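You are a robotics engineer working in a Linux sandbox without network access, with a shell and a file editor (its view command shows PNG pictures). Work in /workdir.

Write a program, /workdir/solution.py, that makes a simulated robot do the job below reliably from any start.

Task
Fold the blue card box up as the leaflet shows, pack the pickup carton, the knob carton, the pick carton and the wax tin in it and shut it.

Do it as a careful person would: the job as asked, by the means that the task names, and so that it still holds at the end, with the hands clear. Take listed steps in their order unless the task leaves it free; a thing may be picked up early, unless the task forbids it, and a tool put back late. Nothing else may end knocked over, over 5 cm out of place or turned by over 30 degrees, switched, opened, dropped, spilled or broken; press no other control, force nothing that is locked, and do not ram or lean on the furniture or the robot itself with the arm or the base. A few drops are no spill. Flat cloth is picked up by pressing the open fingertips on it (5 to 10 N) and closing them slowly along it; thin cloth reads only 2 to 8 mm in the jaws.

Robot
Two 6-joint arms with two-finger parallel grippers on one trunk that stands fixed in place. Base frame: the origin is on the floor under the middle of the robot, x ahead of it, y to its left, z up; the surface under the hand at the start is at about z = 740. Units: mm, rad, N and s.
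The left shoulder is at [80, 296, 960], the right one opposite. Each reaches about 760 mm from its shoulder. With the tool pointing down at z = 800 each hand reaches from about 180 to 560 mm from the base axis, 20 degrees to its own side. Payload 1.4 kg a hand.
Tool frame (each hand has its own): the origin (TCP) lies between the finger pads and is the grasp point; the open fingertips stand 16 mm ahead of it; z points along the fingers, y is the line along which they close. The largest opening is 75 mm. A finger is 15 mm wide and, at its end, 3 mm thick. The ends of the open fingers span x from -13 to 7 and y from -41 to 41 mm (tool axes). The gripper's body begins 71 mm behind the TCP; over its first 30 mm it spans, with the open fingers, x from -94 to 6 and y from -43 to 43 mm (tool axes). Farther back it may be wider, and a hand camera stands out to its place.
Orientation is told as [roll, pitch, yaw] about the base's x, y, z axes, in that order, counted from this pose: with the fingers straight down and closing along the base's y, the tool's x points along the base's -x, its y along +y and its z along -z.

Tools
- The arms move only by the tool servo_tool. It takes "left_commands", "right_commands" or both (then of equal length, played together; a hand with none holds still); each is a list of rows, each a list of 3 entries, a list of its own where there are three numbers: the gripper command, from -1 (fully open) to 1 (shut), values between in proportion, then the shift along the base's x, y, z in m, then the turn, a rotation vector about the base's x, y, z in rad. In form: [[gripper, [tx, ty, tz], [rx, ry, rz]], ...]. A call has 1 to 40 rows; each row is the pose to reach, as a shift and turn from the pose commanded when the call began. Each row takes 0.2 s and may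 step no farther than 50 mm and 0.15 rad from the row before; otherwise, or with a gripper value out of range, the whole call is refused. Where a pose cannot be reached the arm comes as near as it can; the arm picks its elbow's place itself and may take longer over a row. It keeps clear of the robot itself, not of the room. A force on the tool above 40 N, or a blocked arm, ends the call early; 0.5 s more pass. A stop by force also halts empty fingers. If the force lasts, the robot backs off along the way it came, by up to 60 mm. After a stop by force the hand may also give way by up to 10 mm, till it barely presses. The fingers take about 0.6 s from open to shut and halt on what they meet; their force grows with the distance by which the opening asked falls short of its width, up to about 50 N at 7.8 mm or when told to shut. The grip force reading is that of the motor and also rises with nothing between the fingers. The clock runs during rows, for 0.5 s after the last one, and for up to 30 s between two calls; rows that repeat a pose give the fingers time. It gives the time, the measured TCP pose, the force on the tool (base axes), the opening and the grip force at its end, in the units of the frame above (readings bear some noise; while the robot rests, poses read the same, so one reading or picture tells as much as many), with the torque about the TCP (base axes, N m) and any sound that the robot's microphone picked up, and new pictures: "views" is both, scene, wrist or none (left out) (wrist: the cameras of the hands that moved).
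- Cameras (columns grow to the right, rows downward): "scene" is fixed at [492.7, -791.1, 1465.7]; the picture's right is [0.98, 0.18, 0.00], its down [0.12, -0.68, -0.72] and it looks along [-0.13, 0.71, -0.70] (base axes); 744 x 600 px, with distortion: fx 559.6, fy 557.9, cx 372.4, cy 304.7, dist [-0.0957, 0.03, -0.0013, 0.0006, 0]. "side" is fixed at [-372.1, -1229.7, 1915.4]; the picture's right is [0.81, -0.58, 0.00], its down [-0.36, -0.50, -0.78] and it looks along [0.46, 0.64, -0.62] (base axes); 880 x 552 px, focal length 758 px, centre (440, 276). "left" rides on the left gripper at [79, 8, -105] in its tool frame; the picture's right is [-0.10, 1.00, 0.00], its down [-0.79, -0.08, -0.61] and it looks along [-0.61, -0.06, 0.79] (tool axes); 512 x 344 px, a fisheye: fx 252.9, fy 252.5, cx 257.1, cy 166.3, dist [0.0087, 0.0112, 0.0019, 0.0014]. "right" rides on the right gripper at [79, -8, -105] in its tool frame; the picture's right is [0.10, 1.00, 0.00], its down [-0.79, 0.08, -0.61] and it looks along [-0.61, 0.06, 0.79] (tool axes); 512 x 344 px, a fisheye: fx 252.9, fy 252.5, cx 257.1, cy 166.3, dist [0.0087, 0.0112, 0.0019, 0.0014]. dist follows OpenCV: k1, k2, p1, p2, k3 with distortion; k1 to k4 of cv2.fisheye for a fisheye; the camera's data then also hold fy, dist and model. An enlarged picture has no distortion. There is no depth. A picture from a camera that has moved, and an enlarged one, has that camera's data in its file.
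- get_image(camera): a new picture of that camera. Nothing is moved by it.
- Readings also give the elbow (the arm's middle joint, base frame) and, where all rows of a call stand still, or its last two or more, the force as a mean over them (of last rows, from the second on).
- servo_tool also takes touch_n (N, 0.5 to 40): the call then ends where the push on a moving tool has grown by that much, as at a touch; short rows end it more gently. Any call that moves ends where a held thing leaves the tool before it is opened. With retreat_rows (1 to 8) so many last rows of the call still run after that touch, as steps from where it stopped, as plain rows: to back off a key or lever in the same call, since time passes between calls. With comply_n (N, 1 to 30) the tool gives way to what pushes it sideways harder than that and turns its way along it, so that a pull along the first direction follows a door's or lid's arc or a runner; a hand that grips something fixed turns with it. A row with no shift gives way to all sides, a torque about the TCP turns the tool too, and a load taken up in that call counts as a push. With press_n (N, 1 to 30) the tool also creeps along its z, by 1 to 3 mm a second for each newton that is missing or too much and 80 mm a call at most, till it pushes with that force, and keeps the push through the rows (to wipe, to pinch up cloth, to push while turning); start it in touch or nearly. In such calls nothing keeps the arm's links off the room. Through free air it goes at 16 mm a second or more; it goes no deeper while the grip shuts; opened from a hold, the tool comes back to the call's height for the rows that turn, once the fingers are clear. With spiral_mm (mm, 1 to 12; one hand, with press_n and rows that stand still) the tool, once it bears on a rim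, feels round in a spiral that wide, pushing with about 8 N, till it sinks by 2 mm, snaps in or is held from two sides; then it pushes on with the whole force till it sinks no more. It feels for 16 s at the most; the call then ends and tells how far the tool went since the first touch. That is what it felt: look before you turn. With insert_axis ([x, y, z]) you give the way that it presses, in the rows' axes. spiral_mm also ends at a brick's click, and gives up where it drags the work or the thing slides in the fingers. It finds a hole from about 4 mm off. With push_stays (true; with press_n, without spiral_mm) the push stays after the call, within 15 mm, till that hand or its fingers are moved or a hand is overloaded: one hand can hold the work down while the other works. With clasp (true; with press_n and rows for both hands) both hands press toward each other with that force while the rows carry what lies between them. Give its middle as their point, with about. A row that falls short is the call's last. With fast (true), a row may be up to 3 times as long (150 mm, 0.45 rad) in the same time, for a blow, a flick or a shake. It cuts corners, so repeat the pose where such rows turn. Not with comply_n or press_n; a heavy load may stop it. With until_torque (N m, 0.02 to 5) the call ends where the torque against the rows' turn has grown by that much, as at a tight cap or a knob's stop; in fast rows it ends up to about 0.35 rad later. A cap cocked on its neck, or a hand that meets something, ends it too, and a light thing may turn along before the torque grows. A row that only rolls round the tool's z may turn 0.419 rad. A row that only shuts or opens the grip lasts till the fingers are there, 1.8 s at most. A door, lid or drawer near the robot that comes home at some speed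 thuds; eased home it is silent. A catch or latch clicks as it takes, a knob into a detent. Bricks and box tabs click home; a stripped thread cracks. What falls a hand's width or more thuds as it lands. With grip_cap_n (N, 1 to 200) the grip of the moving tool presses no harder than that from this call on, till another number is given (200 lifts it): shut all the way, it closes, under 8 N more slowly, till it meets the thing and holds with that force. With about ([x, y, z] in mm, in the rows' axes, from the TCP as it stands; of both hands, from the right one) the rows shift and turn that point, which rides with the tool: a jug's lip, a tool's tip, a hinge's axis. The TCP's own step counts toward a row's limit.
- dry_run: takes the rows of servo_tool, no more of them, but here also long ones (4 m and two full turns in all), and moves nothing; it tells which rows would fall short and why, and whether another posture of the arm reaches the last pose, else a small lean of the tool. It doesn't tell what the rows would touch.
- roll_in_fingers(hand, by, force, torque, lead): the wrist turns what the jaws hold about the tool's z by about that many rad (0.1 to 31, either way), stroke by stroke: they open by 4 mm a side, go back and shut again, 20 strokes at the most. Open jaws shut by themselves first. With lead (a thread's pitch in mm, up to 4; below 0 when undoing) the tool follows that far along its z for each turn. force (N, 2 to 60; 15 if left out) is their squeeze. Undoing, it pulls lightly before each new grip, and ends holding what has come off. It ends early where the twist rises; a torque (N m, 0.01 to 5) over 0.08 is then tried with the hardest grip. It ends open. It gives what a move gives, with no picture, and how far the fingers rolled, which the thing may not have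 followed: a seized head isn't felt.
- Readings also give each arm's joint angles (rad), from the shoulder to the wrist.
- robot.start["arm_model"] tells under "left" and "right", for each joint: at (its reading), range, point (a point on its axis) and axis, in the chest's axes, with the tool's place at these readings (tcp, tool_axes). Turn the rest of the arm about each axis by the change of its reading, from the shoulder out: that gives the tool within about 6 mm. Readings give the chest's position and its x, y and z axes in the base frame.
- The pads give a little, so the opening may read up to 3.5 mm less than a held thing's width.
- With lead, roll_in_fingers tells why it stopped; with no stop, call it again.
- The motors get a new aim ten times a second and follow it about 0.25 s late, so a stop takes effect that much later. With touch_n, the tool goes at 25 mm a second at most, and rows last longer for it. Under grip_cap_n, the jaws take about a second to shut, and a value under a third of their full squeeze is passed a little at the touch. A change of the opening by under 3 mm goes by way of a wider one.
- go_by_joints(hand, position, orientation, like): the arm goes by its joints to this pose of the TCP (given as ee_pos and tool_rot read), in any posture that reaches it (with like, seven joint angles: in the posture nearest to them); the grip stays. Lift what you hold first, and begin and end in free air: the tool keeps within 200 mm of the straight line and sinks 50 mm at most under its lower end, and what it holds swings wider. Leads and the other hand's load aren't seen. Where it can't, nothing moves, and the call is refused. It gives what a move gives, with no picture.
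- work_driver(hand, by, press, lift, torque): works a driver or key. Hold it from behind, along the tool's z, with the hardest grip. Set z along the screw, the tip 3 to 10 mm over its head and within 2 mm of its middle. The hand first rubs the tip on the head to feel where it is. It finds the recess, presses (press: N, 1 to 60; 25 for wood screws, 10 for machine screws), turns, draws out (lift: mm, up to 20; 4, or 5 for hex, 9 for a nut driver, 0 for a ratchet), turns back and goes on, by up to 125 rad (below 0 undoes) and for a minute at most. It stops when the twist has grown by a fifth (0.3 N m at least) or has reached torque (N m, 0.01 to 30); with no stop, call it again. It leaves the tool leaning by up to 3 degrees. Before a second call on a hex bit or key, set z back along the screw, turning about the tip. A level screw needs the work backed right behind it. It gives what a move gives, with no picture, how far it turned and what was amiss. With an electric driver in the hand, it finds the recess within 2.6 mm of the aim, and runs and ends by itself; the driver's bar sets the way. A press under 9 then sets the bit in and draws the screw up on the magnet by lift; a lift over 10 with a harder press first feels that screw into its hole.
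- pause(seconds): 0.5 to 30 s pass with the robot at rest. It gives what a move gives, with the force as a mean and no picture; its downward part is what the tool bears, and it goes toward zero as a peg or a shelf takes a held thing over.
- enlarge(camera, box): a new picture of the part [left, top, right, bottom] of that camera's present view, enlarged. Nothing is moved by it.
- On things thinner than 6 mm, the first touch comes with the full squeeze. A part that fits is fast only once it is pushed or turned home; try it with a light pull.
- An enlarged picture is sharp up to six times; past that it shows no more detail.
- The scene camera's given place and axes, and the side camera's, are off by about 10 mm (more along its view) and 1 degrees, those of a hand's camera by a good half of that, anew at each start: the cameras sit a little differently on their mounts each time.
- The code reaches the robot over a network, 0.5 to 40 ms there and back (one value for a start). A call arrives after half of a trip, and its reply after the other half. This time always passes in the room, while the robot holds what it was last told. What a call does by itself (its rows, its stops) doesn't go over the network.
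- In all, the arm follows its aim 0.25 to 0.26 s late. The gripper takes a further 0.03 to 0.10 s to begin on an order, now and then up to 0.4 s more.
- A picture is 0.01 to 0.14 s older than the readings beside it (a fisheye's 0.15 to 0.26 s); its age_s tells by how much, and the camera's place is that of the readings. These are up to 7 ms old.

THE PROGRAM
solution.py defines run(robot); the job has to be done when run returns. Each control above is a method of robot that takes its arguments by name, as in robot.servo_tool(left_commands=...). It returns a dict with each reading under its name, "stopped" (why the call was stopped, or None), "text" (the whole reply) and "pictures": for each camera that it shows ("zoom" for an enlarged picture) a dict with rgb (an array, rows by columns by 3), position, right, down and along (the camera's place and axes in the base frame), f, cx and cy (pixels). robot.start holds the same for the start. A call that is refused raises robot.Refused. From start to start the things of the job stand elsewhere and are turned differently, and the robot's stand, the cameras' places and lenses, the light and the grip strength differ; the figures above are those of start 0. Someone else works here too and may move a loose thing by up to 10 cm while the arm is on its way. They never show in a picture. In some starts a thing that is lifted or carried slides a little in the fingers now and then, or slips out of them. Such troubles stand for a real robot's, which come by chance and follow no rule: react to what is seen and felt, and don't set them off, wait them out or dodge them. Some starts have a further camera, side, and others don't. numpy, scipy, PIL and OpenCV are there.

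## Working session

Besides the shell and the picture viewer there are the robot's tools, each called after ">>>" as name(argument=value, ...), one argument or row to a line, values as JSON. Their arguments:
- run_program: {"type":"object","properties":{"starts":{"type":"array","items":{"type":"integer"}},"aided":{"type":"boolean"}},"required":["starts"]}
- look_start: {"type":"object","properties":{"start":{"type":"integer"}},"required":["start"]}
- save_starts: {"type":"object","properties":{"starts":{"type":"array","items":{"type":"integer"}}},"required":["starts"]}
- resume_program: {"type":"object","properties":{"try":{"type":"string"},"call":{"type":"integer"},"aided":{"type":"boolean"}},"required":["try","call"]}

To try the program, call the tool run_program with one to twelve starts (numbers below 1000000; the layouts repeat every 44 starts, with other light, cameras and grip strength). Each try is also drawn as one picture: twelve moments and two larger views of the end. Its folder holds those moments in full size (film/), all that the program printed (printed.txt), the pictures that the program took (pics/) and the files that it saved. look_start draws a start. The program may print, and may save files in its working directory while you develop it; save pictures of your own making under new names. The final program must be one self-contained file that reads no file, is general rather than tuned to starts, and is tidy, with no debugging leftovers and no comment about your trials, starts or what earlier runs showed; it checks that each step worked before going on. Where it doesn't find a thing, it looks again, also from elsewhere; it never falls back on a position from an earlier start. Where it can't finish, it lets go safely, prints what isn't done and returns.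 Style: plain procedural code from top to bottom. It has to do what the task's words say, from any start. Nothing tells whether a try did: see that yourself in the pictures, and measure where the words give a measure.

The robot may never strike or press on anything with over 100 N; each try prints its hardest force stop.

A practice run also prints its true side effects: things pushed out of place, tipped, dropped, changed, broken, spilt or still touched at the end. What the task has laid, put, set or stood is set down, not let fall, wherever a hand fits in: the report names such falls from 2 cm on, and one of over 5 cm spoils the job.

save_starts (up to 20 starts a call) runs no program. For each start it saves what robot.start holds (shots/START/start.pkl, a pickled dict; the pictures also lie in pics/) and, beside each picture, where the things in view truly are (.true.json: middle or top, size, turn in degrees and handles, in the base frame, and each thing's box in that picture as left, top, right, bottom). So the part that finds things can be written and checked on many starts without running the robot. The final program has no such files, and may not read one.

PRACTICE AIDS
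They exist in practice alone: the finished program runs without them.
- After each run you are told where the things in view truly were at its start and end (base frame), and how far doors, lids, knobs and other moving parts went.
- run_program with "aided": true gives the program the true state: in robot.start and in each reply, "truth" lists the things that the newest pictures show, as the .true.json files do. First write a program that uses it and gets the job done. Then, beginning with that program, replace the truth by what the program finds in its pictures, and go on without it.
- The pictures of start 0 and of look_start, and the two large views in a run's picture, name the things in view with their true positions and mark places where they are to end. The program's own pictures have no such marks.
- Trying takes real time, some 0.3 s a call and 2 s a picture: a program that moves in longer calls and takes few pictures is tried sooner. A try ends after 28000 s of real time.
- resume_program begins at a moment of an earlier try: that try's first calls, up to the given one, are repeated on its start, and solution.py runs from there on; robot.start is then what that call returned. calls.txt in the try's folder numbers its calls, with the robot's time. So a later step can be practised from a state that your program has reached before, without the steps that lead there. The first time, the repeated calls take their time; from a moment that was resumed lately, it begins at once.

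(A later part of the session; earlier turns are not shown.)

```bash
cd /workdir/dev/src; cat 6_sight*
```

```text
# ---------------------------------------------------------------- seeing the box
# One Gaussian belief holds the box's state and, for each arm, its joints' lasting offsets,
# their further offsets in the present posture, and its camera's offset on its mount.

STATE_KEYS = ['x', 'y', 'turn'] + FOLDS
OFFSETS, POSTURE, MOUNT = ({hand: len(STATE_KEYS) + 18 * i + 6 * k + np.arange(6) for i, hand in enumerate(SIDE)}
                           for k in range(3))
belief = {}
lenses = {}
# A picture: the arm's joints and opening, the other arm's balls, whether the hand carries a spare, the
# pixels that no arm covers, the colours, their blueness (1 on the card, 0 or less elsewhere) and its contrast.
Shot = namedtuple('Shot', 'hand q gap others laden seen rgb blue contrast', defaults=[None] * 5)
Camera = namedtuple('Camera', 'position axes lens')
Edges = namedtuple('Edges', 'points pixels normals panel weight')


def start_belief(start):
    spread = np.r_[200, 200, 40, np.full(len(FOLDS), 0.3), np.tile(np.r_[[1.2] * 3, [2.2] * 3, [0.3] * 6, [7] * 3, [0.6] * 3], 2)]
    belief.update(mean=np.r_[400, -130, np.zeros(len(spread) - 2)], cov=np.diag(spread ** 2))
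    box.update(state_of(belief['mean']))
    for hand in SIDE:
        picture, tool = start['pictures'][hand], measured(hand)
        axes = np.array([picture[k] for k in ('right', 'down', 'along')]).T
        focal, centre = np.array([picture['f'], picture['fy']]), np.array([picture['cx'], picture['cy']])
        flat = (np.moveaxis(np.indices(picture['rgb'].shape[:2])[::-1], 0, -1) - centre) / focal
        bent = angle = norm(flat, axis=-1, keepdims=True) + 1e-9
        for _ in range(4):
            angle = bent / np.polyval([*picture['dist'][::-1], 1], angle * angle)
        lenses[hand] = dict(at=(picture['position'] - tool.p) @ tool.R, dist=picture['dist'], focal=focal,
                            centre=centre, axes=Rotation.from_matrix(tool.R.T @ axes).as_matrix(),
                            rays=np.concatenate([flat / bent * np.sin(angle), np.cos(angle)], -1),
                            circle=(bent[..., 0] < 1.09).astype(np.uint8))


def state_of(mean):
    return dict(zip(STATE_KEYS, map(float, mean)))


def redraw(index, value, spread):
    belief['mean'][index] = value
    belief['cov'][index] = belief['cov'][:, index] = 0
    belief['cov'][index, index] = np.square(spread)


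def expect(spread, values):
    """Sets what a move should have made of some of the box's state."""
    for key, value in values.items():
        redraw(STATE_KEYS.index(key), value, spread / 2 if key == 'turn' else spread)
    box.update(values)


def expect_slide(spread):
    """A touch may have shifted the box, and its raised panels a little."""
    loose = [3 + i for i, name in enumerate(FOLDS) if box[name] > 4 and doubt(name) < 2]
    belief['cov'][[0, 1, 2], [0, 1, 2]] += np.square([spread, spread, spread / 2.5])
    belief['cov'][loose, loose] += 1.5 ** 2


def doubt(key):
    index = STATE_KEYS.index(key)
    return np.sqrt(belief['cov'][index, index])


def seen_from(shot, mean=None):
    """The tool's true pose at a shot."""
    mean = belief['mean'] if mean is None else mean
    return forward(shot.hand, shot.q + rad(mean[OFFSETS[shot.hand]] + mean[POSTURE[shot.hand]]))


def camera(shot, mean=None):
    mean = belief['mean'] if mean is None else mean
    (p, R), lens, mount = seen_from(shot, mean), lenses[shot.hand], mean[MOUNT[shot.hand]]
    return Camera(p + R @ (lens['at'] + mount[:3]), R @ from_rotvec(rad(mount[3:])) @ lens['axes'], lens)


def project(cam, points):
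    local = (points - cam.position) @ cam.axes
    radius = np.hypot(local[..., 0], local[..., 1]) + 1e-9
    angle = np.minimum(np.arctan2(radius, local[..., 2]), 1.6)
    bent = angle * np.polyval([*cam.lens['dist'][::-1], 1], angle * angle)
    return local[..., :2] * (bent / radius)[..., None] * cam.lens['focal'] + cam.lens['centre']


def on_plane(cam, height):
    """For each pixel, the x and y at which its ray is this high over the table."""
    rays = cam.lens['rays'] @ cam.axes.T
    return cam.position[:2] + rays[..., :2] * (TABLE + height - cam.position[2]) / np.minimum(rays[..., 2:], -0.01)


def sample(image, pixels, order=1):
    return ndimage.map_coordinates(image, [pixels[..., 1], pixels[..., 0]], order=order)


def fill_hull(mask, pixels, value):
    hull = cv2.convexHull(np.round(np.clip(pixels, -2000, 2000) * 8).astype(np.int32))
    cv2.fillConvexPoly(mask, hull, value, shift=3)


def masked(shot):
    """The shot with the pixels marked that the robot does not cover."""
    cam = camera(shot)
    mask = cam.lens['circle'].copy()
    if cam.position[2] > PLATE[1, 2]:
        mask[on_plane(cam, PLATE[1, 2] - TABLE)[..., 0] < PLATE[1, 0] + 8] = 0
    p, R = seen_from(shot)
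    parts = [[(x, f * (shot.gap / 2 + y), TIP[2] - d) for d in (0, 40, 78) for x in (8, -13 - 0.84 * d)
              for y in (0, 3.5 + 0.26 * d)] for f in (-1, 1)]
    parts.append(list(product((-94, -40, 8), (-62, 0, 62), (-95, -58))))
    if shot.laden:
        parts.append(list(product((-48, 40), (-25, 25), (-12, 22))))
    for part in parts:
        fill_hull(mask, project(cam, p + np.array(part) @ R.T), 0)
    ring = np.array([(cos(a), sin(a), 0) for a in range(0, 360, 45)]) @ cam.axes.T
    for group in ([0, 1, 2], [2, 3, 4], [3, 4, 5, 6], [3, 7, 8], [8, 9], [9, 10, 11], list(range(12, len(BALLS)))):
        if ((shot.others[group] - cam.position) @ cam.axes[:, 2]).min() > 5:
            hull = shot.others[group, None] + (RADII[group, None, None] + 5) * ring
            fill_hull(mask, project(cam, hull).reshape(-1, 2), 0)
    return shot._replace(seen=cv2.erode(mask, np.ones((9, 9), np.uint8), borderValue=0))


def coloured_shot(shot):
    rgb = shot.rgb
    blue = (rgb[..., 2] - rgb[..., 0]) / (rgb.sum(-1) + 40)
    card = blue[blue > 0.1]
    return masked(shot._replace(blue=blue / (np.median(card) if len(card) > 500 else 0.25),
                                contrast=rgb[..., 2] - 0.8 * rgb[..., 0]))


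def make_shot(hand, picture):
    return coloured_shot(Shot(hand, joints_at(hand, measured(hand)), opening(hand), balls_of(OTHER[hand]), carrying(hand),
                              None, cv2.GaussianBlur(picture['rgb'].astype(np.float32), (0, 0), 0.7)))


def take_shot(hand):
    send(hand, [arms[hand]['aim']], views='wrist')
    pictures = now['pictures'] if hand in now['pictures'] else link['robot'].get_image(camera=hand)['pictures']
    return make_shot(hand, pictures[hand])


def rim_samples(name, spacing=6.0):
    """Points round a panel: u, v, the outward direction, and whether the card is cut there."""
    corners, rows = PANELS[name].outline, []
    hinges = [other for other in FOLDS if name in (other, PANELS[other].parent)]
    for a, b in zip(corners, np.roll(corners, -1, 0)):
        length = norm(b - a)
        along = (b - a) / length
        cut = all(np.abs((np.array([a, b]) - PANELS[other].hinge) @ PANELS[other].outward).max() > 0.1 for other in hinges)
        rows += [(*(a + along * s), along[1], -along[0], cut) for s in np.arange(4, length - 3, spacing)]
    return np.array([row for row in rows if row[1] < 191 or abs(abs(row[0]) - 50) > 18])  # not at the tabs


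RIMS = {name: rim_samples(name) for name in PANELS}


def first_hit(frames, origin, rays):
    """How far along each ray, in ray lengths, it first meets the card."""
    nearest = np.full(len(rays), np.inf)
    for name, (R, t) in frames.items():
        normals = BOUNDS[name][0] @ R.T
        rates = normals @ rays.T + 1e-12
        s = (BOUNDS[name][1] - normals @ (origin - t))[:, None] / rates
        enters, leaves = np.where(rates < 0, s, 0).max(0), np.where(rates > 0, s, np.inf).min(0)
        nearest = np.where(enters < leaves, np.minimum(nearest, enters), nearest)
    return nearest


def edges_in_view(shot, mean, names=PANELS):
    """The places at which the picture should show blue card ending against something else."""
    cam, state = camera(shot, mean), state_of(mean)
    frames = {name: frame(state, name) for name in PANELS}
    parts = []
    for index, (name, (R, t)) in enumerate(frames.items()):
        if name in names:
            rim, face = RIMS[name], R[:, 2] * np.sign((cam.position - t) @ R[:, 2])
            parts.append(np.c_[rim[:, :2] @ R[:, :2].T + t + HALF_CARD * face, rim[:, 2:4] @ R[:, :2].T,
                               np.tile(face, (len(rim), 1)), rim[:, 4], np.full(len(rim), index)])
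    parts = np.vstack(parts)
    parts = parts[sample(shot.seen, project(cam, parts[:, :3]), 0) > 0]
    points, outward, face, cut = parts[:, :3], parts[:, 3:6], parts[:, 6:9], parts[:, 9] > 0
    rays, along = points - cam.position, np.cross(face, outward)
    pixel = norm(rays, axis=1) / cam.lens['focal'][0]
    aside = np.cross(along, rays)
    aside *= (np.sign((aside * outward).sum(1)) / (norm(aside, axis=1) + 1e-9))[:, None]
    brown = -2 * HALF_CARD * (face * aside).sum(1) * cut > 2.2 * pixel  # then both borders of the cut may show
    bare = np.isinf(first_hit(frames, cam.position, rays + 3 * pixel[:, None] * aside))
    index = np.r_[np.flatnonzero(bare | brown), np.flatnonzero(brown)]
    points = np.vstack([points[bare | brown], (points - 2 * HALF_CARD * face)[brown]])
    aside = np.vstack([aside[bare | brown], -aside[brown]])
    card = first_hit(frames, cam.position, points - cam.position - 2.5 * pixel[index, None] * aside)
    keep = (np.isfinite(card) & ((card - 1) * norm(rays[index], axis=1) > -2 - 3 * pixel[index])
            & (norm(np.cross(along, rays), axis=1) > 70 * pixel)[index])
    points, aside, index = points[keep], aside[keep], index[keep]
    pixels = project(cam, points)
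    normals = (project(cam, points + along[index]) - pixels)[:, ::-1] * [1, -1]
    normals *= (np.sign((normals * (project(cam, points + aside) - pixels)).sum(1)) / norm(normals, axis=1))[:, None]
    return Edges(points, pixels, normals, parts[index, 10].astype(int), np.where(cut[index], 1.0, 0.4))


def find_edges(shot, edges, reach):
    """How far along its normal each edge lies in the picture; NaN where there is none."""
    s = np.arange(-reach.max() - 3, reach.max() + 3.1, 0.5)
    lines = edges.pixels[:, None] + edges.normals[:, None] * s[:, None]
    blue, contrast, seen = sample(shot.blue, lines), sample(shot.contrast, lines), sample(shot.seen, lines, 0)
    drop = contrast[:, 3:-7] - contrast[:, 7:-3]
    inside, outside = blue[:, 1:-11], blue[:, 10:-2]
    left, peak, right, s = drop[:, :-2], drop[:, 1:-1], drop[:, 2:], s[6:-6]
    good = ((peak >= left) & (peak > right) & (peak > 5) & (inside > 0.4) & (inside - outside > 0.3)
            & (seen[:, 10:-2] > 0) & (np.abs(s) <= reach[:, None]))
    rating = good * np.minimum(inside - outside, 1) * np.exp(-0.7 * (s / reach[:, None]) ** 2)
    i, k = np.arange(len(rating)), rating.argmax(1)
    bend = np.minimum(left[i, k] - 2 * peak[i, k] + right[i, k], -1e-6)
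    return np.where(good[i, k], s[k] + np.clip(0.25 * (left[i, k] - right[i, k]) / bend, -0.5, 0.5), np.nan)


def edge_slopes(shot, mean, edges):
    """How each edge moves along its normal, in pixels, with each number of the belief."""
    hand, cam, state, points = shot.hand, camera(shot, mean), state_of(mean), edges.points
    gradient = np.stack([((project(cam, points + 0.5 * e) - edges.pixels) * edges.normals).sum(1) / 0.5
                         for e in np.eye(3)], 1)

    def about(axis, pivot):
        return rad((np.cross(points - pivot, gradient) * axis).sum(1))
    slopes = np.zeros((len(points), len(mean)))
    slopes[:, :2] = gradient[:, :2]
    slopes[:, 2] = about(UP, frame(state)[1])
    for i, name in enumerate(FOLDS):
        pivot, axes = hinge(state, name)
        moved = [list(PANELS).index(other) for other in carried_by([name])]
        slopes[:, 3 + i] = about(axes[:, 0], pivot) * np.isin(edges.panel, moved)
    q = shot.q + rad(mean[OFFSETS[hand]] + mean[POSTURE[hand]])
    slopes[:, OFFSETS[hand]] = slopes[:, POSTURE[hand]] = -np.stack([about(*j) for j in zip(*joint_axes(hand, q))], 1)
    R = forward(hand, q)[1]
    slopes[:, MOUNT[hand]] = -np.c_[gradient @ R, np.stack([about(axis, cam.position) for axis in R.T], 1)]
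    return slopes


def fit(shot, mean, prior, spread, names=PANELS, widest=24.0):
    """Fits a belief (prior, spread) to the named panels' edges. Gives its mean and covariance."""
    mean, cov, stiffness = mean.copy(), spread, np.linalg.inv(spread)
    for widest in np.maximum(widest * 0.62 ** np.arange(8), 2.5):
        edges = edges_in_view(shot, mean, names)
        if len(edges.points) < 8:
            break
        slopes = edge_slopes(shot, mean, edges)
        reach = np.clip(3 * np.sqrt(((slopes @ spread) * slopes).sum(1)), 2.5, widest)
        off = find_edges(shot, edges, reach)
        found = np.isfinite(off)
        slopes, off, scale, change = slopes[found], off[found], np.maximum(reach[found] / 3, 0.8), np.zeros(len(mean))
        for _ in range(4):
            weight = edges.weight[found] / (1 + ((off - slopes @ change) / scale) ** 2) / np.maximum(scale, 1.5) ** 2
            cov = np.linalg.inv(stiffness + slopes.T * weight @ slopes)
            change = cov @ (slopes.T @ (weight * off) + stiffness @ (prior - mean))
        mean += change
    return mean, (cov + cov.T) / 2


def agreement(shot, mean, names=PANELS, within=1.8):
    """For each edge that should be in view: its panel, its weight, and whether it is there."""
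    edges = edges_in_view(shot, mean, names)
    if not len(edges.points):
        return edges.panel, edges.weight, np.zeros(0, bool)
    return edges.panel, edges.weight, np.isfinite(find_edges(shot, edges, np.full(len(edges.points), within)))


def drawn(shot, mean, names):
    """The pixels that these panels should cover."""
    cam, state, mask = camera(shot, mean), state_of(mean), np.zeros_like(shot.seen)
    for name in names:
        corners = outline(state, name)
        rim = np.linspace(corners, np.roll(corners, -1, 0), 8, axis=1).reshape(-1, 3)
        cv2.fillPoly(mask, [np.round(8 * project(cam, rim)).astype(np.int32)], 1, shift=3)
    return mask


def fit_fold(shot, mean, prior, cov, name, names):
    """Seeks a doubtful fold among all its angles and fits the named panels with it."""
    index, moved = STATE_KEYS.index(name), [other for other in carried_by([name]) if other in names]
    evidence = (np.clip(4 * shot.blue, 0, 2) - 1) * shot.seen / 150
    beside = evidence * (1 - drawn(shot, mean, set(PANELS) - set(carried_by([name]))))

    def turned(angle):
        return np.r_[mean[:index], angle, mean[index + 1:]]

    def rating(trial, among, within):
        _, weight, there = agreement(shot, trial, among, within)
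        surprise = np.log1p(((trial[index] - prior[index]) / doubt(name)) ** 2)
        return (weight * (there - 0.4)).sum() + np.clip(beside[drawn(shot, trial, moved) > 0].sum(), -15, 15) - 2 * surprise
    angles = np.arange(-48 if 'ear' in name else 0, 121, 3.0)
    ratings = np.convolve([rating(turned(angle), moved, 3.5) for angle in angles], [0.25, 0.5, 0.25], 'same')
    peaks = np.flatnonzero(ratings == ndimage.maximum_filter1d(ratings, 5))
    narrow = cov.copy()
    narrow[index, index] = 5 ** 2
    trials = [fit(shot, turned(angle), np.r_[prior[:index], angle, prior[index + 1:]], narrow, names, 12)[0]
              for angle in (prior[index], *angles[peaks[np.argsort(-ratings[peaks])[:2]]])]
    return max(trials, key=lambda trial: rating(trial, names, 1.8))


def search_box(shot, mean, span, turns):
    """The box's place, within a span of the believed one, that best covers the picture's blue."""
    cam, state = camera(shot, mean), state_of(mean)
    frames = {name: frame(state, name) for name in PANELS}
    R, t = frames['floor']
    card, around = [], []
    for name, (Q, s) in frames.items():
        rim = RIMS[name][::6]
        card.append((rim[:, :2] - 6 * rim[:, 2:4]) @ Q[:, :2].T + s)
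        around.append((rim[:, :2] + 12 * rim[:, 2:4]) @ Q[:, :2].T + s)
    card, around = np.vstack(card), np.vstack(around)
    around = around[np.isinf(first_hit(frames, cam.position, around - cam.position))]
    local = (np.vstack([card, around]) - t) @ R
    signs = np.r_[np.ones(len(card)), -np.ones(len(around)) * len(card) / len(around)]
    evidence = cv2.GaussianBlur((2 * np.clip(2 * shot.blue, 0, 1) - 1) * shot.seen, (0, 0), 2.5)
    signs_on_blue, best = np.maximum(evidence, 0) + 0.35 * np.minimum(evidence, 0), mean[:3]
    for span, turns, count in ((span, turns, 21), (span / 7, turns / 7, 7)):
        shifts = np.array([(*best[:2] + d, t[2]) for d in product(np.linspace(-span, span, count), repeat=2)])
        turns = best[2] + np.linspace(-turns, turns, count)
        ratings = np.array([sample(signs_on_blue, project(cam, shifts[:, None] + local @ spin(2, rad(turn)).T), 0) @ signs
                            for turn in turns])
        i, k = np.unravel_index(ratings.argmax(), ratings.shape)
        best = np.r_[shifts[k, :2], turns[i]]
    return best


def quality(shot, mean):
    _, weight, there = agreement(shot, mean)
    return (weight * there).sum() / (weight.sum() + 8)


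def find_again(shot, prior, names):
    """Seeks a box that isn't where it should be. Gives the fit, its prior and added doubt."""
    start, cov = prior.copy(), belief['cov']
    start[:3] = search_box(shot, prior, *((220, 60) if doubt('x') > 50 else (120, 35)))
    mean = fit(shot, start, prior, cov, names)[0]
    if doubt('x') < 50 and quality(shot, mean) > 0.7 and (mean - prior) @ np.linalg.solve(cov, mean - prior) < 40:
        return mean, prior, cov  # it was the arm that was off
    cov = cov + np.diag(np.r_[30, 30, 10, np.zeros(len(prior) - 3)] ** 2)
    return fit(shot, start, start, cov, names)[0], start, cov


def study(shot):
    """Brings the belief up to date with a picture. Tells whether the picture bore it out."""
    redraw(POSTURE[shot.hand], 0, 0.3 + 0.06 * norm(goal(shot.hand).load[:3]))
    prior, cov = belief['mean'].copy(), belief['cov'].copy()
    loose = [name for name in FOLDS if doubt(name) > 6]
    firm = [name for name in PANELS if name not in carried_by(loose)]
    mean = prior if doubt('x') > 50 else fit(shot, prior, prior, cov, firm)[0]
    _, weight, there = agreement(shot, mean, firm)
    if doubt('x') > 50 or (weight * there).sum() < 0.7 * weight.sum():
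        other = find_again(shot, prior, firm)
        if quality(shot, other[0]) > quality(shot, mean) + 0.08:
            mean, prior, cov = other
    for count, name in enumerate(loose):
        mean = fit_fold(shot, mean, prior, cov, name, [other for other in PANELS if other not in carried_by(loose[count + 1:])])
        prior[STATE_KEYS.index(name)] = mean[STATE_KEYS.index(name)]
    mean, cov = fit(shot, mean, prior, cov, widest=4.0)
    panel, weight, there = agreement(shot, mean)
    if weight.sum() < 12 or (weight * there).sum() < 0.6 * weight.sum():
        return agreement(shot, belief['mean'])[1].sum() < 15  # too little in view to tell
    before = {name: (box[name], doubt(name)) for name in loose}
    belief.update(mean=mean, cov=cov)
    box.update(state_of(mean))
    for name, (angle, spread) in before.items():  # a fold that was hardly seen stays as doubtful as it was
        own = there[np.isin(panel, [list(PANELS).index(other) for other in carried_by([name]) if other == name or other not in loose])]
        if own.sum() < max(6, 0.5 * len(own)) or doubt(name) > 5:
            expect(spread, {name: angle})
    return True


def fingertips_in(shot, expected):
    """The pixels of the open fingers' dark tips, or None where the background is dark too."""
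    bright = shot.rgb.max(-1)
    dark = np.clip((0.75 - bright / np.percentile(bright, 75)) / 0.4, 0, 1)
    labels = ndimage.label(dark > 0.5)[0]
    gripper = labels == np.bincount(labels[-40:, 150:360].ravel(), minlength=2)[1:].argmax() + 1
    found = []
    for column, row in np.round(expected).astype(int):
        window = np.s_[row - 45:row + 55, column - 45:column + 45]
        part = dark[window] * ndimage.binary_dilation(gripper[window], iterations=2)
        widths = part.sum(1)
        top = np.argmax(widths > 2.5)
        if not 0 < top < 90 or widths[top + 8] > 18:
            return None
        middle = (part[top:top + 2] * np.arange(90)).sum() / widths[top:top + 2].sum()
        found += [column - 45 + middle, row - 45 + np.interp(2.5, widths[top - 1:top + 1], [top - 1, top])]
    return found


def calibrate_mount(shots):
    """Takes the camera's place on its hand from where it shows the open fingertips."""
    index, mean = MOUNT[shots[0].hand], belief['mean']
    p, R = seen_from(shots[0])
    tips = p + np.array([(6.5, -39, 16), (6.5, 39, 16)]) @ R.T

    def pixels(change):
        trial = mean.copy()
        trial[index] += change
        return project(camera(shots[0], trial), tips).ravel()
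    found = [pair for pair in (fingertips_in(shot, pixels(0).reshape(2, 2)) for shot in shots) if pair]
    if not found:
        return
    cov = belief['cov'][np.ix_(index, index)]
    for _ in range(4):
        slopes = np.array([(pixels(0.01 * e) - pixels(0)) / 0.01 for e in np.eye(6)]).T
        gain = cov @ slopes.T @ np.linalg.inv(slopes @ cov @ slopes.T + 0.6 ** 2 * np.eye(4))
        mean[index] = gain @ (np.median(found, 0) - pixels(0) + slopes @ mean[index])
    belief['cov'][np.ix_(index, index)] = cov - gain @ slopes @ cov
```

```bash
cd /workdir/dev/src; cat 7_table* 8_look*; cd ..; cat build.py x/log.py lg.sh; ls x; nproc
```

```text
# ---------------------------------------------------------------- seeing the table and the spares

# Length, width and height of each spare, and its place in the box: u, v and turn.
Item = namedtuple('Item', 'length width height slot')
ITEMS = {'pickup carton': Item(82, 46, 26, (8, 0, -90)), 'knob carton': Item(56, 36, 24, (64, 5, -90)),
         'pick carton': Item(50, 38, 18, (-52, 28, 0)), 'wax tin': Item(47, 47, 19, (-52, -33, 0))}
items = {}  # x, y and turn of the spares that are still on the table

CELL = 4.0
MAP_CORNER = np.array([60.0, -780.0])
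MAP = np.stack(np.meshgrid(MAP_CORNER[0] + CELL * np.arange(200), MAP_CORNER[1] + CELL * np.arange(350)), -1)


def item_outline(name, place):
    item = ITEMS[name]
    if item.length == item.width:
        corners = np.array([(cos(a), sin(a)) for a in range(0, 360, 20)])
    else:
        corners = np.array([(-1, -1), (1, -1), (1, 1), (-1, 1)])
    return corners * [item.length / 2, item.width / 2] @ spin(2, rad(place[2]))[:2, :2].T + place[:2]


def covered(outlines):
    """The map's cells under these convex outlines."""
    cells = np.zeros(MAP.shape[:2], np.uint8)
    for corners in outlines:
        fill_hull(cells, (corners[:, :2] - MAP_CORNER) / CELL, 1)
    return cells > 0


def footprint(states):
    return covered(outline(state, name) for state in states for name in PANELS)


def distance_to(cells):
    return CELL * np.minimum(cv2.distanceTransform((~cells).astype(np.uint8), cv2.DIST_L2, 5), 100)


def on_map(values, points):
    return sample(values, (points[..., :2] - MAP_CORNER) / CELL)


def things(but=None):
    """The cells taken by all that lies about, but for the box and the named spare."""
    return room['clutter'] | covered(item_outline(name, place) for name, place in items.items() if name != but)


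def hues(shot):
    """Against the table's colour, as logarithms: green over red, blue over red, and brightness."""
    logs = np.log(shot.rgb + 6)
    hue = np.stack([logs[..., 1] - logs[..., 0], logs[..., 2] - logs[..., 0], logs.max(-1)], -1)
    x, y = np.moveaxis(on_plane(camera(shot), 0), -1, 0)
    wood = (shot.seen > 0) & (x > room['near'] + 10) & (x < room['far']) & (np.abs(y + 100) < 450) & (hue[..., 1] < -0.3)
    lens = lenses[shot.hand]
    if wood.sum() > 12000 or 'wood' not in lens:
        lens['wood'] = np.median(hue[wood if wood.any() else shot.seen > 0], 0)
    return np.moveaxis(hue - lens['wood'], -1, 0)


def coloured(name, green, blue, bright):
    """The pixels that have a spare's colour, glare included."""
    if name == 'pickup carton':
        return (blue > 0.12) & (blue < 1.0) & (np.abs(green - 0.35 * blue) < 0.2) & (bright < 0.7 * blue - 0.55)
    if name == 'knob carton':
        return (green - 0.45 * blue > 0.2) & (blue < 0.1) & (green < 0.4)
    if name == 'pick carton':
        return (green > 0.35) & (green - 0.6 * blue > 0.05) & (blue - green < 0.35)
    return green - 0.45 * blue < -0.25


def silhouette(cam, name, place, base):
    corners = item_outline(name, place)
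    return project(cam, np.array([(*c, TABLE + base + z) for c in corners for z in (0, ITEMS[name].height)]))


def fit_item(shot, name, patch, place, base):
    """Fits a spare's silhouette to a patch of pixels. Gives how well it fits, and the place."""
    cam = camera(shot)
    rows, columns = np.nonzero(patch)
    pad = int(0.6 * max(np.ptp(rows), np.ptp(columns))) + 4
    corner = np.maximum([columns.min() - pad, rows.min() - pad], 0)
    window = np.s_[corner[1]:rows.max() + pad, corner[0]:columns.max() + pad]
    zoom = max(1, 80 // pad)
    own, seen = (cv2.resize(m[window].astype(np.uint8), None, fx=zoom, fy=zoom, interpolation=cv2.INTER_NEAREST)
                 for m in (patch, shot.seen))

    def overlap(trial):
        mask = np.zeros_like(own)
        fill_hull(mask, (silhouette(cam, name, trial, base) - corner + 0.5) * zoom - 0.5, 1)
        whole, shown, common = (cv2.countNonZero(m) for m in (mask, mask & seen, mask & own))
        return common / (shown + cv2.countNonZero(own) - common) - 0.15 * (1 - shown / max(whole, 1))
    place = max((np.r_[place, turn] for turn in range(0, 180, 15)), key=overlap)
    for step in (6, 6, 3, 3, 1.5, 1.5, 0.7):
        for axis in np.diag([1, 1, 1.5]):
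            place = max((place + k * step * axis for k in (0, -1, 1)), key=overlap)
    return overlap(place), place


def foreign(green, blue, bright):
    """The pixels that are not the table, lit or shaded."""
    return (np.abs(green) > 0.17) | (np.abs(blue) > 0.28) | (bright < -1.0)


def find_item(shot, name, base=0.0):
    """How well the picture shows this spare, from 0 to 1, and where."""
    cam, item, hue = camera(shot), ITEMS[name], hues(shot)
    ground = on_plane(cam, base + 0.7 * item.height)
    table = (shot.seen > 0) & (ground[..., 0] > room['near'] - 10) & (norm(ground - cam.position[:2], axis=-1) < 560)
    mask = cv2.morphologyEx((coloured(name, *hue) & table).astype(np.uint8), cv2.MORPH_CLOSE, np.ones((3, 3)))
    mask = cv2.morphologyEx(ndimage.binary_fill_holes(mask).astype(np.uint8), cv2.MORPH_OPEN, np.ones((4, 4)))
    count, labels, stats, _ = cv2.connectedComponentsWithStats(mask & shot.seen)
    bare = ~foreign(*hue) | (shot.blue > 0.4)
    best = (0.0, None)
    for label in np.flatnonzero(stats[1:, cv2.CC_STAT_AREA] > 80) + 1:
        patch = labels == label
        place = ground[patch].mean(0)
        area = cv2.contourArea(cv2.convexHull(silhouette(cam, name, np.r_[place, 0], base).astype(np.float32)))
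        if 0.4 < stats[label, cv2.CC_STAT_AREA] / area < 1.5:
            rating, place = fit_item(shot, name, patch, place, base)
            away = cv2.distanceTransform((~patch).astype(np.uint8), cv2.DIST_L2, 3) / np.sqrt(area)
            around = bare[(away > 0.15) & (away < 0.35) & (shot.seen > 0)]
            rating *= min(1, around.sum() / (0.65 * around.size + 1))
            best = max(best, (rating, place), key=lambda found: found[0])
    return best


def map_table(shots):
    """Finds the table's near edge and marks the cells at which the pictures show something else."""
    room.update(near=box['x'] - 100, far=box['x'] + 160)
    ground = np.dstack([MAP, np.full(MAP.shape[:2], TABLE)])
    weights, brightness, odd = [], [], []
    for shot in shots:
        cam, hue = camera(shot), hues(shot)
        pixels = project(cam, ground)
        weights.append(sample(shot.seen, pixels, 0) * (norm(ground - cam.position, axis=-1) / 300) ** -4)
        brightness.append(sample(hue[2], pixels))
        odd.append(sample(foreign(*hue).astype(np.float32), pixels))
    total = np.sum(weights, 0)
    brightness, odd = (np.sum(np.multiply(weights, values), 0) / (total + 1e-9) for values in (brightness, odd))
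    x, y = MAP[0, :, 0], MAP[:, 0, 1]
    step = np.where((total[:, 4:] > 0) & (total[:, :-4] > 0), np.clip(brightness[:, 4:] - brightness[:, :-4], -1, 1), 0)
    expected = (x[2:-2] < box['x'] - 80) & (x[2:-2] > box['x'] - 280)
    room['near'] = x[2 + np.argmax(step[np.abs(y + 100) < 350].mean(0) * expected)]
    clutter = ((odd > 0.55) | (total == 0)) & (distance_to(footprint([box])) > 14) & (MAP[..., 0] > room['near'] + 20)
    room['clutter'] = ndimage.binary_opening(clutter, np.ones((2, 2)))


def sort_clutter():
    """Takes the spares off the map and finds the leaflet's foot."""
    own = distance_to(covered(item_outline(name, place) for name, place in items.items()))
    labels = ndimage.label(room['clutter'])[0]
    small = [label for label in np.unique(labels[own < 10]) if (labels == label).sum() * CELL ** 2 < 16000]
    room['clutter'] &= ~np.isin(labels, small) & (own > 16)
    x, taken = MAP[0, :, 0], room['clutter'][np.abs(MAP[:, 0, 1] - box['y']) < 200].mean(0)
    room['far'] = x[np.argmax((taken > 0.25) & (x > box['x'] + 100) | (x == x[-1]))]


# ---------------------------------------------------------------- looking

def viewpoint(target, height, yaw=0, pitch=0, roll=0, gap=75):
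    """The pose whose camera, this high over the target, has it in the free half of its picture."""
    R = spin(2, rad(yaw)) @ spin(1, rad(pitch)) @ spin(0, rad(roll)) @ DOWNWARD
    ray = R @ [-sin(20), 0, cos(20)]
    return Way(target + ray * height / ray[2] - R @ [79, 0, -105], R, gap)


def look(hand):
    """Takes a picture and learns from it. Gives it, and whether it bore the belief out."""
    shot = take_shot(hand)
    fits = study(shot)
    if fits:
        set_offset(hand, rad(belief['mean'][OFFSETS[hand]] + belief['mean'][POSTURE[hand]]))
    return shot, fits


def view_gain(hand, view, wanted):
    """How much of the wanted numbers' doubt a picture from this pose should take away."""
    q = joints_at(hand, view) - arms[hand]['offset']
    shot = masked(Shot(hand, q, view.gap, balls_of(OTHER[hand])))
    edges = edges_in_view(shot, belief['mean'])
    if edges.weight.sum() < 25:
        return 0
    slopes, cov = edge_slopes(shot, belief['mean'], edges), belief['cov'].copy()
    cov[POSTURE[hand]] = cov[:, POSTURE[hand]] = 0
    cov[POSTURE[hand], POSTURE[hand]] = 0.3 ** 2
    after = np.linalg.inv(np.linalg.inv(cov) + slopes.T * edges.weight @ slopes / 3 ** 2)
    return np.log(cov.diagonal()[wanted] / after.diagonal()[wanted]).sum()


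def best_view(hands, targets, wanted):
    """Of some free poses drawn by lot, the one that tells most about the wanted numbers."""
    lots, rated = link['lots'], []
    for _ in range(600):
        hand, target = hands[lots.integers(len(hands))], targets[lots.integers(len(targets))]
        view = viewpoint(target, *lots.uniform([200, -100, -30, -35], [330, 100, 20, 35]), goal(hand).gap)
        balls, least = sweep(hand, [view])
        if (least > 15 and (balls[0, :, 2] - RADII).min() > 825 and off_panels(balls, [box])[0] > 20
                and off_arm(balls, balls_of(OTHER[hand]))[0] > 15 and (view.p + view.R @ lenses[hand]['at'])[0] > 200):
            far = np.abs(joints_at(hand, view) - joints_at(hand, goal(hand))).max()
            rated.append((view_gain(hand, view, wanted) / (1 + 0.12 * far), hand, view))
            if len(rated) == 30:
                break
    if not rated:
        raise Failure('no free view of the box')
    return max(rated, key=lambda option: option[0])[1:]


def inspect(*names):
    """Looks at the box from elsewhere until its place and these folds are known."""
    for _ in range(6):
        unknown = [name for name in names if doubt(name) > 3.5]
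        if not unknown and doubt('x') < 7:
            return
        hand, view = best_view([hand for hand in SIDE if arms[hand]['hold'] is None and not carrying(hand)],
                               [outline(box, name).mean(0) for name in ['floor'] + unknown],
                               [STATE_KEYS.index(key) for key in unknown or ('x', 'y', 'turn')])
        travel(hand, view)
        if not look(hand)[1]:
            expect_slide(20)
    raise Failure('the box cannot be made out')


def approach(hand, first):
    """Goes to a move's first way point, as first() gives it, and looks at the box from there."""
    planned = first()
    travel(hand, planned)
    if not look(hand)[1]:
        raise Setback('the box is not as expected')
    far, turned = apart(planned, first())
    if far > 30 or turned > 0.25:
        raise Setback('the box has been moved')


def view_of(hand, x, y, height, yaw):
    """A reachable pose that shows this place of the table."""
    views = [viewpoint(np.array([x, y, TABLE]), height, yaw * share, pitch)
             for share in (1, 0.5, 0) for pitch in (0, -12, 10, -24, -36)]
    return max(views, key=lambda view: min(sweep(hand, [view])[1], 12))


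def sight(name):
    """Finds a spare afresh: where it was last seen, or else anywhere on the table."""
    last = [(*items[name][:2], yaw) for yaw in (0, -45)] if name in items else []
    for x, y, yaw in last + [(x, y, yaw) for yaw in (25, -35) for y in (150, -50, 320) for x in (300, 560)]:
        travel('left', view_of('left', x, y, 290, yaw))
        rating, place = find_item(look('left')[0], name)
        if rating > 0.7:
            items[name] = place
            return
    raise Failure(f'the {name} cannot be found')


def survey():
    """Finds the box, calibrates both arms on it, and maps the table."""
    shots = []
    for hand, places in (('right', ((330, -500), (540, -350), (340, -190))), ('left', ((290, 200), (590, 170), (440, 0)))):
        park(OTHER[hand])
        for x, y in places:
            travel(hand, view_of(hand, x, y, 340, 0))
            shots.append(take_shot(hand))
        calibrate_mount(shots[-len(places):])
    shots = sorted(map(masked, shots), key=lambda shot: -np.count_nonzero((shot.blue > 0.5) & shot.seen))
    for shot in shots:
        study(shot)
    inspect()
    for hand in ('left', 'right'):
        park(OTHER[hand])
        for _ in range(3):
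            travel(*best_view([hand], [over_floor(box, 0, v, 0) for v in (100, -50, -220)], OFFSETS[hand]))
            shots.append(look(hand)[0])
    for hand in SIDE:
        redraw(POSTURE[hand], 0, 0.3)
    map_table(shots)
    for name in ITEMS:
        rating, place = max((find_item(shot, name) for shot in shots), key=lambda found: found[0])
        if rating > 0.75:
            items[name] = place
        else:
            sight(name)
    sort_clutter()


"""build.py [dev suffix | stop=K | from=RUN:K ...]: concatenates the sources (and dev suffixes) into solution.py"""
import sys,glob,base64,pickle
src=''.join(open(f).read() for f in sorted(glob.glob('/workdir/dev/src/[0-9]_*.py'))).rstrip()+'\n'
for a in sys.argv[1:]:
    if a.startswith('stop='): src+=f"DEV['stop']={a[5:]}\n"
    elif a.startswith('from='):
        run,k=a[5:].split(':'); raw=open(f'/workdir/runs/{run}/state{k}.pkl','rb').read(); print('resume at call',pickle.loads(raw)['n'])
        src+=f"DEV['resume']={base64.b64encode(raw)!r}\n"
    else: src+='\n'+open(f'/workdir/dev/x/{a}.py').read()
open('/workdir/solution.py','w').write(src)
# ---- development logging
import pickle,time,traceback,base64
DEV=dict(n=0,depth=0,shots=0,stop=None,resume=None); LOG=open('log.txt','w'); TRACE=[]
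AB={'right side':'side-','left side':'side+','right front ear':'front ear-','left front ear':'front ear+','right back ear':'back ear-','left back ear':'back ear+','front wall':'front','wall top':'top','inner wall':'inner','back wall':'back','lid':'lid','right lid wing':'wing-','left lid wing':'wing+','lid flap':'flap'}
SH={'side':'S','front ear':'FE','back ear':'BE','wing':'W','front':'FW','top':'WT','inner':'IW','back':'BW','lid':'LID','flap':'FL'}
def short(n): b=n.rstrip('+-'); return SH.get(b,b)+n[len(b):]
def say(*a): print(f"{DEV['n']:4d} {now.get('time',0):5.0f}",' '*DEV['depth']+' '.join(map(str,a)),file=LOG,flush=True)
def truth():
    T={}
    for t in now.get('truth',[]):
        n=t['name']
        if n=='blue card box': T.update(x=t['centre'][0],y=t['centre'][1],turn=wrapped(t['yaw']+180))
        elif 'now' in t and 'blue' in n: T[AB[n[14:]]]=t['now']
        elif n in ITEMS: T[n]=np.r_[t['centre'],t['yaw']]
    return T
class Spy:
    def __init__(s,r): s.r=r; s.start=r.start; s.Refused=r.Refused
    def __getattr__(s,name):
        def call(**k):
            r=getattr(s.r,name)(**k); DEV['n']+=1
            TRACE.append(dict(n=DEV['n'],name=name,k={a:(len(b) if isinstance(b,list) else b) for a,b in k.items()},arms={h:dict(arms[h]) for h in arms},box=dict(box),r={a:b for a,b in r.items() if a!='pictures'}))
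            t=r['text']
            if r.get('stopped'): say('STOP',r['stopped'][:130])
            for w in ('click','thud','crack','would meet','short of','could not'):
                if w in t: i=t.index(w); say('TEXT',t[max(0,i-50):i+50].replace('\n',' '))
            return r
        return call
def fmt(a):
    if isinstance(a,Plan): return f'P({a.score:.0f} {a.grasp} {a.hold and a.hold[0]})'.replace("'",'')
    if isinstance(a,dict): return '('+' '.join(f'{a[k]:.0f}' for k in ('x','y','turn'))+')' if 'turn' in a else str(a).replace("'",'')
    if isinstance(a,(float,np.floating)): return f'{a:.0f}'
    if isinstance(a,np.ndarray): return str(a.round()) if a.size<5 else '.'
    if isinstance(a,tuple): return ' '.join(map(fmt,a))
    return '.' if callable(a) or isinstance(a,list) else str(a)
def traced(name,result=False,quiet=False):
    f=globals()[name]
    def g(*a,**k):
        if not quiet: say(name,*map(fmt,a))
        DEV['depth']+=1; t=time.process_time()
        try:
            r=f(*a,**k)
            if result: say(name+' ->',fmt(r),f'{time.process_time()-t:.0f}s')
            return r
        except (Setback,Failure) as e:
            if not hasattr(e,'told'): e.told=1; say('!!',type(e).__name__,str(e)[:130])
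            raise
        finally: DEV['depth']-=1
    globals()[name]=g
for n_ in 'fold crease lift bend move_box put_aside drag_nearer pack pick_up put_down sight roll_front press_front swing_back lower_lid tuck_flap back_off hold_down'.split(): traced(n_)
for n_ in 'choose_place make_room'.split(): traced(n_,True,True)
for n_ in 'approach inspect travel'.split(): traced(n_,False,True)
_study,_find=study,find_item
def study(shot):
    b0={k:v.copy() for k,v in belief.items()}; box0=dict(box); t=time.process_time(); ok=_study(shot); T=truth(); DEV['shots']+=1
    pickle.dump(dict(shot=tuple(shot._replace(rgb=shot.rgb.round().astype(np.uint8),blue=None,contrast=None,seen=None)),belief=b0,after=belief['mean'].copy(),load=goal(shot.hand).load,T=T,n=DEV['n'],room={k:room[k] for k in ('near','far')},wood=lenses[shot.hand].get('wood')),open(f"shot{DEV['shots']:03d}.pkl",'wb'))
    _,w,th=agreement(shot,belief['mean'])
    pos=' '.join(f"{box[k]:.0f}"+(f"({box[k]-T[k]:+.0f})" if k in T else '') for k in ('x','y','turn'))
    ang=[f"{short(k)}={box[k]:.0f}"+('?' if doubt(k)>3.5 else '')+(f"/{T[k]:.0f}" if k in T else '') for k in FOLDS if abs(box[k]-box0[k])>2.5 or doubt(k)>3.5 or b0['cov'][3+FOLDS.index(k),3+FOLDS.index(k)]>12 or k in T and abs(T[k]-box[k])>3]
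    say(f"look#{DEV['shots']}{shot.hand[0]}",'ok' if ok else 'BAD',f'{(w*th).sum():.0f}/{w.sum():.0f}',pos,*ang); return ok
def find_item(shot,name,base=0.0):
    r=_find(shot,name,base); T=truth()
    if DEV['shots']>12: say('item',name,f'{r[0]:.2f}',fmt(r[1]),fmt(T.get(name)))
    return r
def snapshot(k):
    pickle.dump(dict(k=k,n=DEV['n'],shots=DEV['shots'],belief=belief,arms={h:{a:tuple(b) if isinstance(b,Way) else b for a,b in arms[h].items()} for h in arms},box=box,items=items,room=room,wood={h:lenses[h].get('wood') for h in SIDE},lots=link['lots']),open(f'state{k}.pkl','wb'))
def run(robot):
    t0=time.process_time(); begin(Spy(robot)); first=0
    pickle.dump({h:{k:v for k,v in lenses[h].items()} for h in SIDE},open('lenses.pkl','wb'))
    if DEV['resume']:
        S=pickle.loads(base64.b64decode(DEV['resume'])); first=S['k']; DEV.update(n=S['n'],shots=S['shots']); link['lots']=S['lots']
        for a,b in ((belief,'belief'),(box,'box'),(items,'items'),(room,'room')): a.update(S[b])
        for h in SIDE:
            arms[h]={a:Way(*b) if a in('goal','aim') else b for a,b in S['arms'][h].items()}
            if S['wood'][h] is not None: lenses[h]['wood']=S['wood'][h]
    try:
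        for k,(name,step) in enumerate(STEPS):
            if k<first: continue
            if k==DEV['stop']: break
            if k: snapshot(k)
            say('==',k,name,f'cpu {time.process_time()-t0:.0f}'); room['margin']=0.; step()
            if k==0: say('room',room['near'],room['far'],*[n[:6]+fmt(p) for n,p in items.items()])
        else: k+=1
        snapshot(k); print('reached',k); persist(withdraw)
    except Failure as e: print('FAILED in',k,e)
    except Exception: say(traceback.format_exc()); print('CRASH in',k,traceback.format_exc()[-400:])
    finally:
        pickle.dump([{**t,'arms':{h:{a:tuple(b) if isinstance(b,Way) else b for a,b in x.items()} for h,x in t['arms'].items()}} for t in TRACE],open('trace.pkl','wb'))
#!/bin/bash
# brief log
grep -v -e 'choose_place -> 0' -e ' crease ' -e 'hold_down' /workdir/runs/$1/log.txt | grep -v -E 'look#[0-9]+. ok [0-9/]+ [-0-9(+)]+ [-0-9(+)]+ [-0-9(+)]+$' | sed -E 's/\(375 -120 2\)//; s/\(368 -60 8\)//; s/hand: //; s/ +/ /g' | cut -c1-170
body.py
log.py
survey0.py
survey1.py
2
```

```bash
cd /workdir/dev; cat off.py; ls; ls ../runs | tail -30
```

```text
"""offline helpers: loads the sources into this namespace"""
import glob,time,sys,pickle,json,os
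exec(''.join(open(f).read() for f in sorted(glob.glob('/workdir/dev/src/[0-9]_*.py'))))
np.set_printoptions(precision=1,suppress=True,linewidth=170)
def boot(r):
    now.clear(); now.update(r)
    for h in SIDE: arms[h]=dict(goal=measured(h),aim=measured(h),lead=np.zeros(6),offset=np.zeros(6),hold=None)
    start_belief(r)
def truth_of(s):
    T={}
    for f in glob.glob(f'/workdir/shots/{s}/pics/*.true.json'):
        for t in json.load(open(f))['things']: T[t['name']]=t
    return T
def overlay(shot,mean=None,k=1.5,g=0.7):
    mean=belief['mean'] if mean is None else mean
    im=(255*(np.clip(shot.rgb,0,255)/255)**g).astype(np.uint8); im[shot.seen==0]//=2
    im=cv2.resize(im,None,fx=k,fy=k,interpolation=cv2.INTER_CUBIC)
    e=edges_in_view(shot,mean); there=agreement(shot,mean)[2]
    for p,t in zip(e.pixels,there): cv2.circle(im,tuple(np.round((p+.5)*k-.5).astype(int).tolist()),1,(0,255,0) if t else (255,0,0),-1)
    return im
def montage(ims,cols,path='/tmp/m.png'):
    ims=list(ims)
    while len(ims)%cols: ims.append(ims[0]*0)
    cv2.imwrite(path,np.vstack([np.hstack(ims[i:i+cols]) for i in range(0,len(ims),cols)])[...,::-1])
def rundir(r): return glob.glob(f'/workdir/runs/{r}*')[0] if not os.path.isdir(f'/workdir/runs/{r}') else f'/workdir/runs/{r}'
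def load_shot(r,k):
    d=rundir(r); S=pickle.load(open(f'{d}/shot{k:03d}.pkl','rb'))
    if lenses.get('_r')!=d: lenses.update(pickle.load(open(f'{d}/lenses.pkl','rb'))); lenses['_r']=d
    belief.update({a:b.copy() for a,b in S['belief'].items()}); box.update(state_of(belief['mean'])); room.update(S['room'])
    s=Shot(*S['shot']); s=s._replace(others=np.vstack([s.others]+[s.others[-1:]]*(len(BALLS)-len(s.others)))); lenses[s.hand].pop('wood',None)
    if S['wood'] is not None: lenses[s.hand]['wood']=S['wood']
    for h in SIDE: arms[h]=dict(goal=Way(np.zeros(3),np.eye(3),0,S['load']),offset=np.zeros(6),hold=None)
    return coloured_shot(s._replace(rgb=s.rgb.astype(np.float32))),S
def label(im,t):
    cv2.putText(im,t,(4,14),0,0.5,(255,255,0),1); return im
def show(pairs,cols=3,k=1.0,again=False):
    ims=[]
    for r,n in pairs:
        s,S=load_shot(r,n)
        if again: ok=study(s); m=belief['mean']
        else: m=S['after']
        ims.append(label(overlay(s,m,k),f'{r[-7:]} #{n}'))
    montage(ims,cols)
exec(open('/workdir/dev/x/log.py').read().split("def say")[0].split('TRACE=[]')[1])
def T_of(r):
    T={}
    for t in r.get('truth',[]):
        n=t['name']
        if n=='blue card box': T.update(x=t['centre'][0],y=t['centre'][1],turn=wrapped(t['yaw']+180))
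        elif 'now' in t and 'blue' in n: T[AB[n[14:]]]=t['now']
        elif n in ITEMS: T[n]=np.r_[t['centre'],t['yaw']]
    return T
_TR={}
def trace(r):
    if r not in _TR: _TR[r]={t['n']:t for t in pickle.load(open(rundir(r)+'/trace.pkl','rb'))}
    return _TR[r]
def at_call(r,n):
    t=trace(r)[n]; now.clear(); now.update(t['r']); box.update(t['box'])
    for h in SIDE: arms[h]={a:Way(*b) if a in('goal','aim') else b for a,b in t['arms'][h].items()}
    return t
def calls(r,a,b,hand=None,name=None,keys=()):
    for n in range(a,b+1):
        if n not in trace(r): continue
        t=at_call(r,n); T=T_of(now); hs=[h for h in SIDE if h+'_commands' in t['k']] or ([hand] if hand else [])
        for h in hs:
            if hand and h!=hand: continue
            o,ax=hinge(box,name) if name else frame(box)[::-1]
            def loc(w): return (w.p+w.R@TIP-o)@ax
            g,m=goal(h),true_pose(h)
            print(n,h[0],t['k'].get(h+'_commands',t['name']),'goal',loc(g),f'g{g.gap:.0f}','load',g.load[:3]@ax,'err',loc(m)-loc(g),'rot',deg(to_rotvec(m.R@g.R.T))@ax,f"gap {m.gap:.1f} ff {now[h+'_finger_force']:.1f} F",np.array(now[h+'_wrist_force'])@ax,*[f'{short(k)}={T[k]:.0f}' for k in keys if k in T],(now.get('stopped') or '')[:40])
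build.py
camutil.py
chk.py
coll.py
e1.py
e10.py
e11.py
e12.py
e13.py
e14.py
e15.py
e16.py
e17.py
e18.py
e19.py
e2.py
e20.py
e21.py
e22.py
e23.py
e24.py
e25.py
e26.py
e27.py
e28.py
e29.py
e3.py
e30.py
e4.py
e5.py
e6.py
e7.py
e8.py
e9.py
ed.py
flatfit.py
kin.py
lg.sh
lib0.py
lib1.py
lib2.py
mk.py
mock.py
mont.py
off.py
plan.py
spheres.pkl
src
stations.py
x
078_start0
079_start0
080_start0
081_start0
082_start0
083_start0
084_start0
085_start1
085_start10
085_start12
085_start13
085_start18
085_start3
085_start5
085_start7
086_start10
086_start12
086_start3
086_start5
087_start0
087_start10
087_start5
087_start7
088_start0
089_start0
090_start0
091_start0
091_start10
091_start5
091_start7
```

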